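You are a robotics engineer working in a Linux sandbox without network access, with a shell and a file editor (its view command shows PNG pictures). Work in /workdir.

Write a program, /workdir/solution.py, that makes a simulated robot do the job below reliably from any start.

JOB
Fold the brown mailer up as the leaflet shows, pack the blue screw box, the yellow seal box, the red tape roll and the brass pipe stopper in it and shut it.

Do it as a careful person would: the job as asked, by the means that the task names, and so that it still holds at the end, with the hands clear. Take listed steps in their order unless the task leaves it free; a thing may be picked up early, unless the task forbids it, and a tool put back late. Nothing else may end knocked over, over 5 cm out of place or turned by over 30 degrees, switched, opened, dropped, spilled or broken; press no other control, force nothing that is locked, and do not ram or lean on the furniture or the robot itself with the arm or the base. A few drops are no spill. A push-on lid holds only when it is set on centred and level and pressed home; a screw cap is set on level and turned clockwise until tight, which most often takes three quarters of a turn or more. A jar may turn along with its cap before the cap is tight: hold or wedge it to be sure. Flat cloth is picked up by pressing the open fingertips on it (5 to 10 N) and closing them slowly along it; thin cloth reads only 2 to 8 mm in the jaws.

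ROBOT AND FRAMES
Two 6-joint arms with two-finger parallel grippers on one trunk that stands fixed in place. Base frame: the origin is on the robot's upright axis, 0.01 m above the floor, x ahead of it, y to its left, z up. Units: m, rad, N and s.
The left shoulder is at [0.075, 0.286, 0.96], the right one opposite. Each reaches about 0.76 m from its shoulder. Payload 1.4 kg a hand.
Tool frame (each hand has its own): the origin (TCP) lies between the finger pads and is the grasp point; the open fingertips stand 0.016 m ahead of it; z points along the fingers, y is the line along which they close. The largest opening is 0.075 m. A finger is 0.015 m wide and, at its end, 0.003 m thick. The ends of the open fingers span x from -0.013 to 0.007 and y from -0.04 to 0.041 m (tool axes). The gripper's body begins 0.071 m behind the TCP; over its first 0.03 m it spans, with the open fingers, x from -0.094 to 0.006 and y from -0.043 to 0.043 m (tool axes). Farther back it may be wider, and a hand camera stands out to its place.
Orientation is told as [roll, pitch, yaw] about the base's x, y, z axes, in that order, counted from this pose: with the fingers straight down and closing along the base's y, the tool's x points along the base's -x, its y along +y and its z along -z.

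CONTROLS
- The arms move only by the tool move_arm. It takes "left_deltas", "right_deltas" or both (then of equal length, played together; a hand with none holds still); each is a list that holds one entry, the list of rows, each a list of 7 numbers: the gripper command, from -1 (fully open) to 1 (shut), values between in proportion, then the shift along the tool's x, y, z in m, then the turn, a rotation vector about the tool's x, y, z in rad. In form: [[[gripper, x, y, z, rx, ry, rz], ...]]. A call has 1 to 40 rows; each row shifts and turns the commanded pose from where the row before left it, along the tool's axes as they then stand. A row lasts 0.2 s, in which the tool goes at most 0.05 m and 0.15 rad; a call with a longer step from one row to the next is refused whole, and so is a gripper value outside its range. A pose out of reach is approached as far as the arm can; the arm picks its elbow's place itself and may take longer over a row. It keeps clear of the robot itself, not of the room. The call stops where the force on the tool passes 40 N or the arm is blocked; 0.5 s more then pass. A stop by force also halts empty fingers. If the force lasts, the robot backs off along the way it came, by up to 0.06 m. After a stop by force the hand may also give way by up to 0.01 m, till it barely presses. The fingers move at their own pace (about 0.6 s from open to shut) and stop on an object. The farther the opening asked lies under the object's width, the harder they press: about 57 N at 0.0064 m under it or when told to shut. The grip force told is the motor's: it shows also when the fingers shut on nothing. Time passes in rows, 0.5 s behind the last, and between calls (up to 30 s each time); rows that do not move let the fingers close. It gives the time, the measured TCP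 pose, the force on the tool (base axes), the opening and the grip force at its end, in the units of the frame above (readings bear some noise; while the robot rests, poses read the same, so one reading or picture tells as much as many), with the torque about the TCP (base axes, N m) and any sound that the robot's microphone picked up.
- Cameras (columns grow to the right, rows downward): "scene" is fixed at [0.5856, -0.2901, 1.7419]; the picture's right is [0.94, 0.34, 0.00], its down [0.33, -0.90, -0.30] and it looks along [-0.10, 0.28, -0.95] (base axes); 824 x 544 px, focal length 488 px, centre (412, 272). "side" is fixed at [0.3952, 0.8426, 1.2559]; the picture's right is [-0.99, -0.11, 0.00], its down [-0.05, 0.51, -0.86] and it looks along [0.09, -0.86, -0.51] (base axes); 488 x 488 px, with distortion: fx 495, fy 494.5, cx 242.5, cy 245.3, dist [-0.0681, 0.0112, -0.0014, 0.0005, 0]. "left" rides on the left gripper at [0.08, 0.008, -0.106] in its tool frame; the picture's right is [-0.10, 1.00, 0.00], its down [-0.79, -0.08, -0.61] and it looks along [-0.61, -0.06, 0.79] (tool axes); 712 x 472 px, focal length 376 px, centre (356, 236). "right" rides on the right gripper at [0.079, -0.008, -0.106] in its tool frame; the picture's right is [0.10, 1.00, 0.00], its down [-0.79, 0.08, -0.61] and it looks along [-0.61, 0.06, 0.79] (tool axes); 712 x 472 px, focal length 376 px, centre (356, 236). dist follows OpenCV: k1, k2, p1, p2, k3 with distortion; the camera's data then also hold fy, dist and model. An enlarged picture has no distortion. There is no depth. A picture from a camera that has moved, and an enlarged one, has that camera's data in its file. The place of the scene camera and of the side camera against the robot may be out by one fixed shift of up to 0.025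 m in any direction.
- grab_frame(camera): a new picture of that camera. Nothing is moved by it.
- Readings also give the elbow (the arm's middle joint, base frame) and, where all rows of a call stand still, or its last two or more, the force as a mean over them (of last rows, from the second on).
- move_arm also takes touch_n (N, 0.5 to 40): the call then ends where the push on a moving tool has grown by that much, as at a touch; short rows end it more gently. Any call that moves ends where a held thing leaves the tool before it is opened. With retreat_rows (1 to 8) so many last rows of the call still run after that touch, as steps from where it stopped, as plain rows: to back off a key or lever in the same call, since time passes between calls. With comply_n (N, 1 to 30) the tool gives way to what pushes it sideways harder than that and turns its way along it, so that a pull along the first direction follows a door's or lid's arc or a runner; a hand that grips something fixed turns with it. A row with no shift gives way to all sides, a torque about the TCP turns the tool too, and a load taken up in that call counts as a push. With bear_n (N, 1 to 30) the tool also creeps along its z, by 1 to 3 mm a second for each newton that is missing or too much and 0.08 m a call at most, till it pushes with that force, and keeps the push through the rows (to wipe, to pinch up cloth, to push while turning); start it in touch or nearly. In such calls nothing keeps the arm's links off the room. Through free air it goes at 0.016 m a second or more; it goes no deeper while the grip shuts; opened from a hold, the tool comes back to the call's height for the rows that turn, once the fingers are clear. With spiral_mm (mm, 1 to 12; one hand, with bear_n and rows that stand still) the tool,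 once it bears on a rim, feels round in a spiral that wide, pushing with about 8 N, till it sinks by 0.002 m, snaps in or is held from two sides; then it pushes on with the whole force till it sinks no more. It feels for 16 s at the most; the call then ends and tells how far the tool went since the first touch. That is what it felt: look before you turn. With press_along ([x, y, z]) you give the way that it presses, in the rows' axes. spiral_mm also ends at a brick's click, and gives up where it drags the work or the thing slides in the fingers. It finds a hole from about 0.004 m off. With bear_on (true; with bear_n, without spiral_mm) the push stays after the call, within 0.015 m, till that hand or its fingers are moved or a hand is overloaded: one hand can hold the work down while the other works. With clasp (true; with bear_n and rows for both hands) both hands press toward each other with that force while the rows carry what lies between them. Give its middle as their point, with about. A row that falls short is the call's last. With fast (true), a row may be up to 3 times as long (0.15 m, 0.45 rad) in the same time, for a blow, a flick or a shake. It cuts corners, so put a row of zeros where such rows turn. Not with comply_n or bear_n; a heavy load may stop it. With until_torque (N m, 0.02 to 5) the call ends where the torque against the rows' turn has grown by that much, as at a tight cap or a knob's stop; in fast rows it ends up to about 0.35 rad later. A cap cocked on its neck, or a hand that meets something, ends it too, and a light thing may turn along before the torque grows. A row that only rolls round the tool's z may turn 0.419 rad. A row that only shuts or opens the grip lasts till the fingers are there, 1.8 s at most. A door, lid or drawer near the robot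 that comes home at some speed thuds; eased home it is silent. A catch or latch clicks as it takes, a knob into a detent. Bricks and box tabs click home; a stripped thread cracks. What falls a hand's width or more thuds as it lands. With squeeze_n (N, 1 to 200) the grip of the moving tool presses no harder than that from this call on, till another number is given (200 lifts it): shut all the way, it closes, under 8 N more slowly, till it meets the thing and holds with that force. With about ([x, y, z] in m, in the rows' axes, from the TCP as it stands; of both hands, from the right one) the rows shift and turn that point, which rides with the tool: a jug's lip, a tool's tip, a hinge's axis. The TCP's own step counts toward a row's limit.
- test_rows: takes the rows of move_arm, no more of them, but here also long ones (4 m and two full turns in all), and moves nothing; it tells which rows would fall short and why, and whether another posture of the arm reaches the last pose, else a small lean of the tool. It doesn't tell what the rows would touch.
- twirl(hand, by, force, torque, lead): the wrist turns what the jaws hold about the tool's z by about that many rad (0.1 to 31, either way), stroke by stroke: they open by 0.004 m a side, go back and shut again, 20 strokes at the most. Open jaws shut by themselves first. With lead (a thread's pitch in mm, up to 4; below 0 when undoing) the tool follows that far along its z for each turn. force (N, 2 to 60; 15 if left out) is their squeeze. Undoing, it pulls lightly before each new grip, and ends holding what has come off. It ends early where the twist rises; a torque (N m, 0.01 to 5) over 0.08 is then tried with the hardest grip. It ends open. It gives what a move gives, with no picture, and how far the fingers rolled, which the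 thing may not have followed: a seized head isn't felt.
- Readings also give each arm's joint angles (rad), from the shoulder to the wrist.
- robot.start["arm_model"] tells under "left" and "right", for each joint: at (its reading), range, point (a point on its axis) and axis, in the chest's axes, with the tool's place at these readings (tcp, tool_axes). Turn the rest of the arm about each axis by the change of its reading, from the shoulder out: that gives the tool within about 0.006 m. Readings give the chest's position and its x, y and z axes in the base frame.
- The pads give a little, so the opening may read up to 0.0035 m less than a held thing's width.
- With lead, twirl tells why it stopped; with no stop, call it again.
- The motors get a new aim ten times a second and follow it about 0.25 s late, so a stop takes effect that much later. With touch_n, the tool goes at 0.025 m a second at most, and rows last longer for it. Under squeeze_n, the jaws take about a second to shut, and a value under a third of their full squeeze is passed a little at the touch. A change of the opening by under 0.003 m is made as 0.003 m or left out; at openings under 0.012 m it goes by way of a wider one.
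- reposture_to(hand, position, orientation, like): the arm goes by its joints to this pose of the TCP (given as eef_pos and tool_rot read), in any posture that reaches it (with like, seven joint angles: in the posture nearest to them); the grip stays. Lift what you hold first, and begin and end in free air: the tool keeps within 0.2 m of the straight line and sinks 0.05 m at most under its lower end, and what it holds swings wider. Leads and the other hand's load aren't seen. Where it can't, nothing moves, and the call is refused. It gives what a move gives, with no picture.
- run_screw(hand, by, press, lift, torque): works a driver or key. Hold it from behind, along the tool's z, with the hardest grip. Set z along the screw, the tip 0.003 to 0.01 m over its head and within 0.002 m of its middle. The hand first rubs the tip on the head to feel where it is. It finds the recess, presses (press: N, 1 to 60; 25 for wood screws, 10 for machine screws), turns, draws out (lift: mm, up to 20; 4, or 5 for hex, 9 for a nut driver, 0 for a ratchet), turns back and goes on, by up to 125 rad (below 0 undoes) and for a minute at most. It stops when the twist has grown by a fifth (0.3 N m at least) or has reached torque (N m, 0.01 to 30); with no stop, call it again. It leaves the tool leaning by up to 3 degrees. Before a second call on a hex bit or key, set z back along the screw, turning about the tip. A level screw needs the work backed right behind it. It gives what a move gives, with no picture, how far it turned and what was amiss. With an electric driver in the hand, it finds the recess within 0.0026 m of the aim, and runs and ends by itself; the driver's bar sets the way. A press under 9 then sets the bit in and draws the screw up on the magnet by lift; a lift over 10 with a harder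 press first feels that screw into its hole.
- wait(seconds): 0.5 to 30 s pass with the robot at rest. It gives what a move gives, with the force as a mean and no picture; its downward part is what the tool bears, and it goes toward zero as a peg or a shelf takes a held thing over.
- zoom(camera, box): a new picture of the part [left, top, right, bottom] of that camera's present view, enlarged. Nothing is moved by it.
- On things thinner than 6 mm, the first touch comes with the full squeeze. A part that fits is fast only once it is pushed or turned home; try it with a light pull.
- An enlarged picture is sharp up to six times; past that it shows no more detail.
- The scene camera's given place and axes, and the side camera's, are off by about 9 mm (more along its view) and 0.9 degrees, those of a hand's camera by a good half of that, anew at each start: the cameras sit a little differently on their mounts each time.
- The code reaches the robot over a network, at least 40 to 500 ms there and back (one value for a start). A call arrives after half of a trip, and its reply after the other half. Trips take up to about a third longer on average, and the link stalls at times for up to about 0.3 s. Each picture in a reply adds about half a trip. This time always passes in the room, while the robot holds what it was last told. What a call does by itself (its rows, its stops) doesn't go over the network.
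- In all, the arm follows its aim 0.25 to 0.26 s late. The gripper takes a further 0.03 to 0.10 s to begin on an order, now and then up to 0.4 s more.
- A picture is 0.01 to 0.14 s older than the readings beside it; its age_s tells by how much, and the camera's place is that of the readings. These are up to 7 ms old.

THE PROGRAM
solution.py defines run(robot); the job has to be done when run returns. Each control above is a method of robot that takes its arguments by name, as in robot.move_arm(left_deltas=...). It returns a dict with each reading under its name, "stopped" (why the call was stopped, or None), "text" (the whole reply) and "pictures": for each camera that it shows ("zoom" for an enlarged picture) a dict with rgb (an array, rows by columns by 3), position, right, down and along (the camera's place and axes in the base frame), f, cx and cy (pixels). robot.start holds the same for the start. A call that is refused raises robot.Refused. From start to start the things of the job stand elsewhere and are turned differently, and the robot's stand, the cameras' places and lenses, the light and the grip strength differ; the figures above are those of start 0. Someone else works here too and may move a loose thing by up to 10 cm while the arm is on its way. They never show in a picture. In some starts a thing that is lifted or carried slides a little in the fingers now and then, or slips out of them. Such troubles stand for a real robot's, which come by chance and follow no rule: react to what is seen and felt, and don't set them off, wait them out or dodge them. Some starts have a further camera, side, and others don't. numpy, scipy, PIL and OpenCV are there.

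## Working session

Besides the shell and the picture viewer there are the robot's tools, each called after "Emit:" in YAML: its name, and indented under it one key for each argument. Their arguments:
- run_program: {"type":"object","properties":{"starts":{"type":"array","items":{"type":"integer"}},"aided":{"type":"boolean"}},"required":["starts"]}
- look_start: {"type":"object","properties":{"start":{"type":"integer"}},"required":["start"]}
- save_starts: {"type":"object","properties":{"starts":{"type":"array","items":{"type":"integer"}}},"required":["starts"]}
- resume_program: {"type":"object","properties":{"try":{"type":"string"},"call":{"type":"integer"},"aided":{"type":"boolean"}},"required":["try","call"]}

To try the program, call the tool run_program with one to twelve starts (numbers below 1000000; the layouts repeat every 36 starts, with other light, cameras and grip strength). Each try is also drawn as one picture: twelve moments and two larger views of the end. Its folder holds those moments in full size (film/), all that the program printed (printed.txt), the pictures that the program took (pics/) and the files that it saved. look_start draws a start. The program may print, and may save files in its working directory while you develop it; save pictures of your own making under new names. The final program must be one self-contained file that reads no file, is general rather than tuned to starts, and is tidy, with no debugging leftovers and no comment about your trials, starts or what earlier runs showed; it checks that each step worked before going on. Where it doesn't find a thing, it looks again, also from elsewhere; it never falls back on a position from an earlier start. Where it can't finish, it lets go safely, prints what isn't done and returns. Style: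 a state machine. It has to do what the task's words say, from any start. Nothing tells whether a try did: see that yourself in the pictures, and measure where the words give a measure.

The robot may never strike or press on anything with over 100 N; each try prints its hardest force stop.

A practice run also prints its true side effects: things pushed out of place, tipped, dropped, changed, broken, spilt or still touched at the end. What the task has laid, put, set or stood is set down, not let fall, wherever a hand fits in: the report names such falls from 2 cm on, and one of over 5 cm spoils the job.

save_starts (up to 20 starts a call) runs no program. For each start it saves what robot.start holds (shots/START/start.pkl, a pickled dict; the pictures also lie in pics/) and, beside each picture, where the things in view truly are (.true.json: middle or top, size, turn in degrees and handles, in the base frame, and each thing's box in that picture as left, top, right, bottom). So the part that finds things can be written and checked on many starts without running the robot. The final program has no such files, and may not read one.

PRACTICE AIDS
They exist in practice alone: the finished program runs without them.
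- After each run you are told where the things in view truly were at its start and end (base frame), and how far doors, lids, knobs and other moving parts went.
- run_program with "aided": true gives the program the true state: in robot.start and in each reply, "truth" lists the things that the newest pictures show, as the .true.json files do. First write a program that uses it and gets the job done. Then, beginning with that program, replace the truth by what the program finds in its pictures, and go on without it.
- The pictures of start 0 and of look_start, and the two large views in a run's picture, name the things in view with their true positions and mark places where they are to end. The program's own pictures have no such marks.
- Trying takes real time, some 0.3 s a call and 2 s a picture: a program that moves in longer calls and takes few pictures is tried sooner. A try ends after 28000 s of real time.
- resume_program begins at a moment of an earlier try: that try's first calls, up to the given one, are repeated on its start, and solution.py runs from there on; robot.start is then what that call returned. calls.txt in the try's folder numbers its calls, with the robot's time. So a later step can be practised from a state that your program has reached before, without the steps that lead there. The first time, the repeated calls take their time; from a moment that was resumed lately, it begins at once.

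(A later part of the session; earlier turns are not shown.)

View /workdir/pics/m.png

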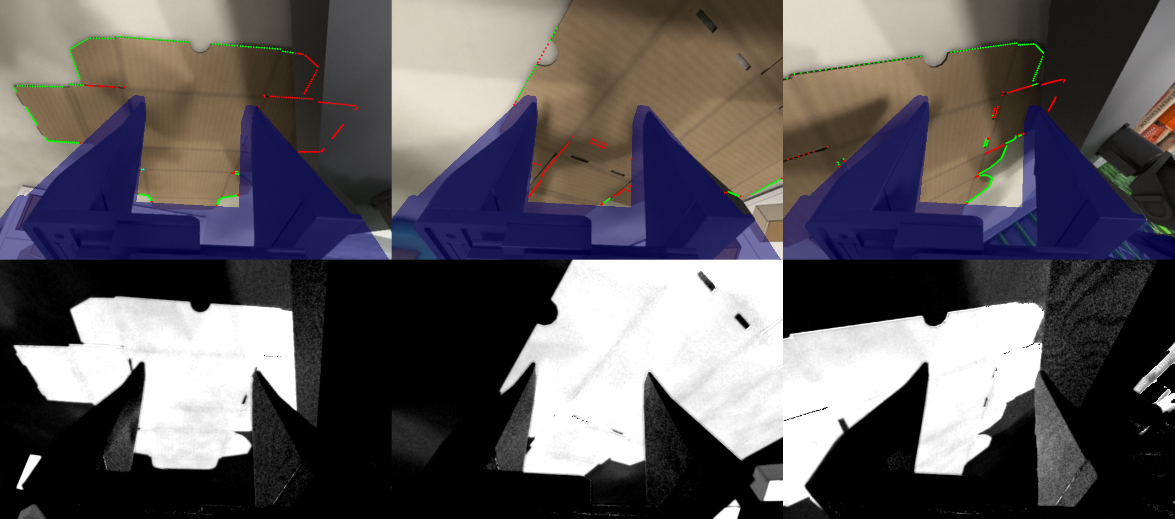

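```bash
cd /workdir && ls && wc -l src/*.py
```

```text
__pycache__
bodyfit.py
build.py
cal33.pkl
calfit.py
crop.py
dbg.py
dev.py
devx.py
dry.py
ed.py
edges.pkl
feas.py
flex.pkl
flexfit.py
fr
full.py
fz.py
gfit.py
gfit2.py
guard.pkl
guard0.pkl
kin.py
lay.py
lg
lib.py
m1.py
m2.py
m3.py
m4.py
m5.py
m6.py
m7.py
m8.py
maps.py
maps2.py
model.py
mont.py
old_lid.txt
ops.py
p36
pic.py
pics
plan36.py
pnp.py
pnp5.pkl
prim.py
rect.py
rooms.pkl
rp.py
rs
runs
search.py
shots
solution.py
src
src_v11
src_v7
st.py
start0
stt.py
t_edge.py
t_lid.py
t_room.py
t_things.py
t_vis.py
tab.py
tab2.py
tips.py
top.py
top2.py
v.py
   121 src/10_geometry.py
   147 src/20_arm.py
   141 src/30_mailer.py
    60 src/35_things.py
   287 src/40_vision.py
   317 src/50_cell.py
   371 src/60_hands.py
   374 src/70_folding.py
   159 src/80_packing.py
   188 src/90_job.py
  2165 total
```

```bash
cd /workdir && cat src/10_geometry.py src/20_arm.py src/30_mailer.py src/35_things.py
```

```text
"""Folds a flat mailer blank into a box, packs four things into it and shuts it.

Lengths are in mm, forces in N; angles are in degrees except for joint angles.
"""
import re
from contextlib import suppress
from dataclasses import dataclass, field, replace
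from functools import cache
from heapq import heapify, heappop, heappush
from itertools import combinations, islice, product

import cv2
import numpy as np
from scipy import ndimage
from scipy.optimize import least_squares
from scipy.spatial import ConvexHull
from scipy.spatial.distance import cdist
from scipy.spatial.transform import Rotation

# ---------------------------------------------------------------- geometry

DEG = np.pi / 180
X, Y, Z = np.eye(3)


def sin(angle):
    return np.sin(angle * DEG)


def cos(angle):
    return np.cos(angle * DEG)


def dot(a, b):
    return (a * b).sum(-1)


def cross(a, b):
    a, b = np.asarray(a), np.asarray(b)
    return a[..., [1, 2, 0]] * b[..., [2, 0, 1]] - a[..., [2, 0, 1]] * b[..., [1, 2, 0]]


def norm(v):
    return np.sqrt(np.square(v).sum(-1))


def unit(v):
    v = np.asarray(v, float)
    return v / np.maximum(norm(v), 1e-9)[..., None]


def turn(axis, radians, origin=(0, 0, 0)):
    """Frames at origin, turned about the coordinate axis of that number."""
    radians = np.asarray(radians, float)
    out = np.zeros(radians.shape + (4, 4))
    i, j = (axis + 1) % 3, (axis + 2) % 3
    out[..., axis, axis] = out[..., 3, 3] = 1
    out[..., i, i] = out[..., j, j] = np.cos(radians)
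    out[..., j, i] = np.sin(radians)
    out[..., i, j] = -np.sin(radians)
    out[..., :3, 3] = origin
    return out


def shift(x=0., y=0., z=0.):
    return turn(0, 0, (x, y, z))


def level(x, y, z, yaw):
    return turn(2, yaw * DEG, (x, y, z))


def heading(frame):
    return np.arctan2(frame[1, 0], frame[0, 0]) / DEG


def axes(origin, x, z):
    """The frame with this z axis whose x axis lies nearest to the one given."""
    y = unit(cross(z, x))
    out = shift(*origin)
    out[:3, :3] = np.c_[cross(y, unit(z)), y, unit(z)]
    return out


def from_vector(v):
    out = shift(*v[:3])
    out[:3, :3] = Rotation.from_rotvec(np.asarray(v[3:6]) * DEG).as_matrix()
    return out


def to_vector(frame):
    return np.r_[frame[:3, 3], Rotation.from_matrix(frame[:3, :3]).as_rotvec() / DEG]


inv = np.linalg.inv


def apply(frame, points):
    return np.asarray(points, float) @ frame[:3, :3].T + frame[:3, 3]


def between(a, b, part):
    return a @ from_vector(to_vector(inv(a) @ b) * part)


def box_distance(points, low, high):
    d = np.maximum(np.asarray(low) - points, points - np.asarray(high))
    return norm(np.maximum(d, 0)) + np.minimum(d.max(-1), 0)


def fence(points):
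    """The half planes that bound the convex hull of these points in x and y."""
    return ConvexHull(points[:, :2], qhull_options='QJ').equations


def outside(planes, points):
    return (points[..., :2] @ planes[:, :2].T + planes[:, 2]).max(-1)


class Setback(Exception):
    """A step did not work."""
# ---------------------------------------------------------------- arms

SIDES = ('left', 'right')
OPEN = 75
TIP = np.array([0, 0, 17.2])
PALM = np.array([7, 0, -66.])
SERVO = np.array([250, 300, 200, 12.8, 12.8, 10.2])         # N m / rad
FLEX = np.array([.04, .04, .04, .35, .45, .4]) * DEG        # behind the motors, per N m
PLAY = np.array([.1, .1, .15, .2, .2, .2]) * DEG
MASSES = [(1, 1.47, (0, 0, 130)), (2, .98, (120, 0, 55)), (3, .47, (60, 0, 50)),
          (4, .4, (35, 0, 0)), (5, .75, (5, 0, 75))]
TRUNK = [((-200, -432, 790), (166, 432, 882)), ((-140, -40, 0), (5, 40, 2000))]
FINGER = np.array([(1, 1, 12, 3), (3, 3, -4, 4), (-17, 3, -4, 4), (0, 6, -22, 6), (-33, 6, -22, 6),
                   (-2, 8, -40, 8), (-25, 8, -40, 8), (-49, 8, -40, 8), (-5, 11, -58, 11),
                   (-45, 11, -58, 11), (-85, 11, -62, 11), (-3, 13, -76, 12), (-45, 13, -76, 12),
                   (-87, 13, -76, 12)], float)
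ENDS, BLADES = 3, 17      # so many of an arm's balls, the first ones, cover its load and fingertips, and its blades
CAMERA = 53             # the number of the ball that covers its camera


@dataclass
class Step:
    """Where the tool shall truly be, and the force that it shall exert with its point `at`."""
    pose: np.ndarray
    width: float
    force: np.ndarray = field(default_factory=lambda: np.zeros(3))
    at: np.ndarray = field(default_factory=lambda: TIP)
    angles: dict = field(default_factory=dict)      # the folds that have changed by this step
    place: np.ndarray = None                        # where the mailer has been drawn to by then

    def moved(self, by):
        return replace(self, pose=by @ self.pose)

    def back(self, distance, width):
        return replace(self, pose=self.pose @ shift(z=-distance), width=width, force=np.zeros(3))

    def folding(self, angles):
        return replace(self, angles=angles)


def rod(a, b, radius, count):
    return np.c_[np.linspace(a, b, count), np.full(count, radius)]


WRIST = np.r_[rod((-44, 0, -105), (-44, 0, -170), 30, 4), rod((0, 0, -125), (60, 0, -125), 8, 4), [(89, 0, -118, 24)]]
LIMBS = [(3, rod((74, 0, 45), (74, 0, 85), 32, 3)), (3, rod((0, 0, 0), (40, 0, 50), 38, 3)),
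         (2, rod((10, 0, 60), (215, 0, 60), 35, 7)), (1, rod((0, 0, 90), (0, 0, 264), 42, 5))]


def hand_balls(width, load=0):
    half = np.r_[FINGER + [0, width / 2, 0, 0], [(x, y, -76, 12) for x in (-3, -30, -60, -87) for y in (10, 32)]]
    return np.r_[[(0, 0, 6, load)], np.stack([half, half * [1, -1, 1, 1]], 1).reshape(-1, 4), WRIST]


def carried(frames, point):
    return (frames[..., :3, :3] @ np.asarray(point, float)[..., None])[..., 0] + frames[..., :3, 3]


class Arm:
    """Kinematics, give and calibration of one arm; all of it works on stacks of poses too."""

    def __init__(self, side, start):
        self.side = side
        self.sign = 1 if side == 'left' else -1
        self.shoulder = np.array([60, 300 * self.sign, 960.])
        self.low, self.high = np.delete(start['arm_model'][side]['range'], 2, 0).T
        self.offset, self.flex, self.tip = np.zeros(6), FLEX, TIP
        self.note(start)
        self.mount = inv(self.read) @ camera_pose(start['pictures'][side])
        self.drawn_mount = self.mount.copy()
        self.order, self.opening, self.squeeze = self.read, self.width, 200
        self.load = 0       # radius of the thing that the hand carries

    def note(self, reply):
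        def reading(name):
            return np.array(reply[f'{self.side}_{name}'])
        self.read = shift(*reading('eef_pos') * 1000)
        self.read[:3, :3] = Rotation.from_euler('xyz', reading('tool_rot')).as_matrix() * [-1, 1, -1]
        self.force, self.torque = reading('ft_force'), reading('wrist_torque')
        self.width = float(reading('width')) * 1000

    def links(self, q):
        s, q = self.sign, np.moveaxis(q, -1, 0)
        out = [turn(2, -s * q[0], self.shoulder)]
        for step in (turn(1, q[1], (20, 0, 0)), turn(1, q[2] - np.pi / 2, (0, 0, 264)),
                     turn(1, q[3], (245, 0, 60)), turn(2, s * (q[4] - np.pi / 2), (74, 0, 0)),
                     turn(1, np.pi / 2) @ turn(2, -s * q[5]), shift(44, 0, 166.3)):
            out.append(out[-1] @ step)
        return out

    def tool(self, q):
        return self.links(q)[-1]

    def joints(self, pose):
        s, x, z = self.sign, pose[..., :3, 0], pose[..., :3, 2]
        wrist = pose[..., :3, 3] - 44 * x - 166.3 * z - self.shoulder
        outward = unit(wrist * [1, 1, 0])
        across = cross(Z, outward)
        lean = np.clip(dot(z, across), -1, 1)
        link = unit(z - lean[..., None] * across)
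        under = cross(across, link)
        far, high = dot(wrist - 74 * link, outward) - 20, (wrist - 74 * link)[..., 2]
        upper, fore = 264, np.hypot(245, 60)
        bend = np.arccos(np.clip((far ** 2 + high ** 2 - upper ** 2 - fore ** 2) / (2 * upper * fore), -1, 1))
        second = np.arctan2(far, high) - np.arctan2(fore * np.sin(bend), upper + fore * np.cos(bend))
        third = bend + np.arctan2(60, 245)
        return np.stack([-s * np.arctan2(outward[..., 1], outward[..., 0]), second, third,
                         np.arctan2(-link[..., 2], dot(link, outward)) - second - third + np.pi / 2,
                         np.pi / 2 + s * np.arcsin(lean),
                         -s * np.arctan2(dot(cross(under, x), z), dot(under, x))], -1)

    def leeway(self, q):
        """How far, in rad, the joints are from their stops and the elbow from being stretched."""
        return np.minimum(np.minimum(q - self.low, self.high - q).min(-1), q[..., 2] - .5)

    def torques(self, links, point, force, torque=(0, 0, 0)):
        s = self.sign
        lines = [(2, -s), (1, 1), (1, 1), (1, 1), (2, s), (2, -s)]
        return np.stack([k * dot(link[..., :3, i], cross(point - link[..., :3, 3], force) / 1000 + torque)
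                         for link, (i, k) in zip(links, lines)], -1)

    def sag(self, q, load=0.):
        """What the joints truly stand at beyond their readings."""
        links = self.links(q)
        for k, mass, centre in MASSES:
            load = load + self.torques(links, carried(links[k], centre), -9.81 * mass * Z) * (np.arange(6) <= k)
        return self.offset + self.flex * load + PLAY * np.tanh(load / .2)

    def pose(self, loaded=True):
        """The tool's true pose by the last readings."""
        q = self.joints(self.read)
        load = self.torques(self.links(q), self.read[:3, 3], self.force, self.torque)
        return self.tool(q + self.sag(q, load * loaded))

    def aim(self, steps):
        """For each step the true joint angles, and those that have to be ordered for it."""
        poses = np.array([step.pose for step in steps])
        q = self.joints(poses)
        load = self.torques(self.links(q), carried(poses, [step.at for step in steps]),
                            -np.array([step.force for step in steps]))
        return q, q - self.sag(q, load) - load / SERVO

    def balls(self, q, width):
        """Centres and radii of balls that cover the arm, from the fingertips up."""
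        parts, links = [(6, hand_balls(width, self.load)), *LIMBS], self.links(q)
        return (np.concatenate([carried(links[k][..., None, :, :], part[:, :3]) for k, part in parts], -2),
                np.concatenate([part[:, 3] for _, part in parts]))
# ---------------------------------------------------------------- the mailer
# Its frame lies in the middle of the base: x toward the right wall, y toward the lid, z up.

CARD = 2.8
SIGN = {'left': -1, 'right': 1}


@dataclass
class Panel:
    parent: str
    pivot: tuple        # a point on the crease
    outward: tuple      # from the crease across the panel, as the blank lies flat
    outline: list       # counterclockwise


def mirrored(outline):
    return [(-x, y) for x, y in reversed(outline)]


def cut_panels():
    def whole(half):
        return half + mirrored(half)
    panels = {
        'base': Panel('', (0, 0), (0, 1), whole([(93.2, -56.5), (93.2, 56.5)])),
        'front wall': Panel('base', (0, -56.5), (0, -1),
                            whole([(4, -110.8), (8, -113.5), (11, -120.7), (90, -120.7), (90, -56.5)])),
        'back wall': Panel('base', (0, 56.5), (0, 1), whole([(90, 56.5), (90, 121.5)])),
        'lid': Panel('back wall', (0, 121.5), (0, 1), whole([(82, 121.5), (82, 231.3)])),
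        'tuck': Panel('lid', (0, 231.3), (0, 1),
                      whole([(77.3, 231.3), (77.3, 269), (75.7, 277), (71.4, 283.4), (65, 287.8), (57, 289.3)]))}
    ear = [(90, 59.5), (138, 59.5), (142, 63.5), (142, 102.7), (117.8, 116.8), (90, 118.7)]
    right = {
        'front ear': ('front wall', (90, -80), [(x, -y) for x, y in reversed(ear)]),
        'back ear': ('back wall', (90, 80), ear),
        'outer wall': ('base', (93.2, 0),
                       [(93.2, -56.5), (97, -57.7), (158.2, -57.7), (158.2, 57.7), (97, 57.7), (93.2, 56.5)]),
        'wall top': ('{} outer wall', (158.2, 0), [(158.2, -53.7), (165.2, -53.5), (165.2, 53.5), (158.2, 53.7)]),
        'inner wall': ('{} wall top', (165.2, 0), [(165.2, -53.5), (227, -50.7), (227, 50.7), (165.2, 53.5)]),
        'wing': ('lid', (82, 187), [(82, 123.7), (91, 125), (100, 128.5), (109.5, 135), (119, 144),
                                    (128.5, 156), (137.7, 170.5), (137.7, 204.5), (82, 224)])}
    for (side, k), (name, (parent, (x, y), outline)) in product(SIGN.items(), right.items()):
        panels[f'{side} {name}'] = Panel(parent.format(side), (k * x, y), (k, 0),
                                         outline if k > 0 else mirrored(outline))
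    return panels


PANELS = cut_panels()
NAMES = list(PANELS)
SLOTS = [[(x, y), (x, y + 23.6), (x + 4.7, y + 23.6), (x + 4.7, y)] for x in (-88.7, 84) for y in (-41.3, 17.7)]


def draw_plan():
    """The number of the panel at each half millimetre of the flat blank, or -1."""
    plan = np.full((1200, 1200), -1, np.int16)
    for number, outline in [*enumerate(panel.outline for panel in PANELS.values()), *product([-1], SLOTS)]:
        cv2.fillPoly(plan, [np.round(np.array(outline) * 2 + 600).astype(np.int32)], number)
    return plan


PLAN = draw_plan()


def panel_at(points):
    column, row = np.moveaxis(np.clip(np.round(points[..., :2] * 2 + 600), 0, 1199).astype(int), -1, 0)
    return PLAN[row, column]


def sample_edges():
    """Points along the rims of all panels: panel number, place, outward direction, cut or crease."""
    rows = []
    for number, outline in [*enumerate(panel.outline for panel in PANELS.values()), *product([0], SLOTS)]:
        corners = np.c_[outline, np.zeros(len(outline))]
        for a, b in zip(corners, np.roll(corners, -1, 0)):
            along = unit(b - a)
            if norm(b - a) > 8:
                rows += [(number, *a + along * s, *cross(along, Z)) for s in np.arange(2, norm(b - a) - 1.5, 3)]
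    rows = np.array(rows)
    rows = rows[(abs(rows[:, 1]) < 226) | (abs(abs(rows[:, 2]) - 29.5) > 13)]       # leave the tabs out
    return rows[:, 0].astype(int), rows[:, 1:4], rows[:, 4:], panel_at(rows[:, 1:4] + rows[:, 4:]) < 0


EDGE_PANEL, EDGE_POINT, EDGE_OUT, EDGE_CUT = sample_edges()


def panel_frames(angles):
    """What takes each panel from its place in the flat blank to where these fold angles put it."""
    frames = {'': np.eye(4)}
    for name, panel in PANELS.items():
        x, y = panel.outward
        fold = turn(abs(x), (y - x) * angles.get(name, 0) * DEG, (*panel.pivot, 0))
        frames[name] = frames[panel.parent] @ fold @ shift(-panel.pivot[0], -panel.pivot[1])
    return np.array([frames[name] for name in NAMES])


def first_hit(frames, eye, points):
    """Where the rays from the eye through the points first meet card: 1 is at the point."""
    nearest = np.full(len(points), np.inf)
    for number, back in enumerate(inv(frames)):
        start, way = apply(back, eye), (points - eye) @ back[:3, :3].T
        part = -start[2] / np.where(abs(way[:, 2]) < 1e-9, 1e-9, way[:, 2])
        hit = (part > 0) & (panel_at(start + part[:, None] * way) == number)
        nearest = np.minimum(nearest, np.where(hit, part, np.inf))
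    return nearest


BOUNDS = np.array([[[[*pick(panel.outline, 0), k * CARD / 2]] for panel in PANELS.values()]
                   for pick, k in ((np.min, -1), (np.max, 1))])


def card_distance(frames, points):
    local = (points.reshape(-1, 3) - frames[:, None, :3, 3]) @ frames[:, :3, :3]
    return box_distance(local, *BOUNDS).min(0).reshape(points.shape[:-1])


def family(name):
    """The numbers of a panel and of all that hang on it."""
    return [NAMES.index(name), *(number for child in NAMES if PANELS[child].parent == name for number in family(child))]


def span(name):
    """How far a panel reaches from its crease."""
    panel = PANELS[name]
    return dot(np.subtract(panel.outline, panel.pivot), panel.outward).max()


def crease(name, angles=None, along=0):
    """The frame of a panel's crease: x outward in its parent's plane, y along it, z to the inside."""
    panel = PANELS[name]
    parent = panel_frames(angles or {})[NAMES.index(panel.parent)]
    return parent @ axes((*panel.pivot, 0), (*panel.outward, 0), Z) @ shift(y=along)


def rest_after(angle):
    """The angle to which a crease springs back after it has been held at this one for a while."""
    return .6 * angle


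def moment(name, angle, rest=0):
    """The N mm that it takes to bend a crease on from its rest to this angle."""
    length = np.ptp(dot(np.array(PANELS[name].outline), PANELS[name].outward[::-1]))
    return 2.8 * length * (angle - max(rest, rest_after(angle - 15))) * DEG
# ---------------------------------------------------------------- loose things

def rounded(size, radius):
    """Points round a rectangle with rounded corners, and the outward direction at each."""
    angles = (np.arange(0, 360, 90)[:, None] + np.linspace(.01, 89.99, 7)).ravel()
    outward = np.c_[cos(angles), sin(angles), 0 * angles]
    return np.sign(outward) * (np.array(size) / 2 - radius) + radius * outward, outward


@dataclass
class Kind:
    hues: tuple
    size: tuple
    rounding: float = 0
    label: float = 0        # width of the white strip on its top
    taper: float = 1        # of its top against its foot
    banded: bool = False    # its sides have another colour
    hollow: bool = False

    def skin(self):
        """The corners of its coloured faces about its middle, and where each one's face looks."""
        ring, outward = rounded(self.size, self.rounding)
        up = np.tile(Z, (len(ring), 1))
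        top, foot = ring * self.taper + up * self.size[2] / 2, ring - up * self.size[2] / 2
        faces = [(np.maximum(top, (-np.inf, self.label - self.size[1] / 2, 0)), up), (foot, -up)]
        return np.concatenate(faces if self.banded else faces + [(top, outward), (foot, outward)], 1)


TRAY = 'green tray'
KINDS = {'blue screw box': Kind((152, 205), (56, 32, 16), label=10),
         'yellow seal box': Kind((8, 45), (52, 36, 16), label=11.5),
         'red tape roll': Kind((-55, -6), (47, 47, 16), 23.5, banded=True),
         'brass pipe stopper': Kind((6, 55), (26, 26, 19), 13, taper=.8),
         TRAY: Kind((90, 150), (159, 219, 22), 12, hollow=True)}
GOODS = [name for name in KINDS if name != TRAY]


@dataclass
class Lying:
    """A loose thing as it lies: a level frame under its middle, and its size along that frame."""
    frame: np.ndarray
    size: np.ndarray
    rounding: float
    hollow: bool = False

    def moved(self, by):
        return replace(self, frame=by @ self.frame)

    def outline(self):
        ring = apply(self.frame, rounded(self.size, self.rounding)[0])
        return np.linspace(ring, np.roll(ring, 1, 0), 6, endpoint=False).reshape(-1, 3)

    def beside(self, points):
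        """How far the points lie from it as seen from above."""
        half = self.size[:2] / 2 - self.rounding
        return box_distance(apply(inv(self.frame), points)[..., :2], -half, half) - self.rounding

    def distance(self, points):
        aside = abs(self.beside(points) + 2) - 2 if self.hollow else self.beside(points)
        return box_distance(np.stack([aside, points[..., 2] - self.frame[2, 3] - self.size[2]], -1), -np.inf, 0)
```

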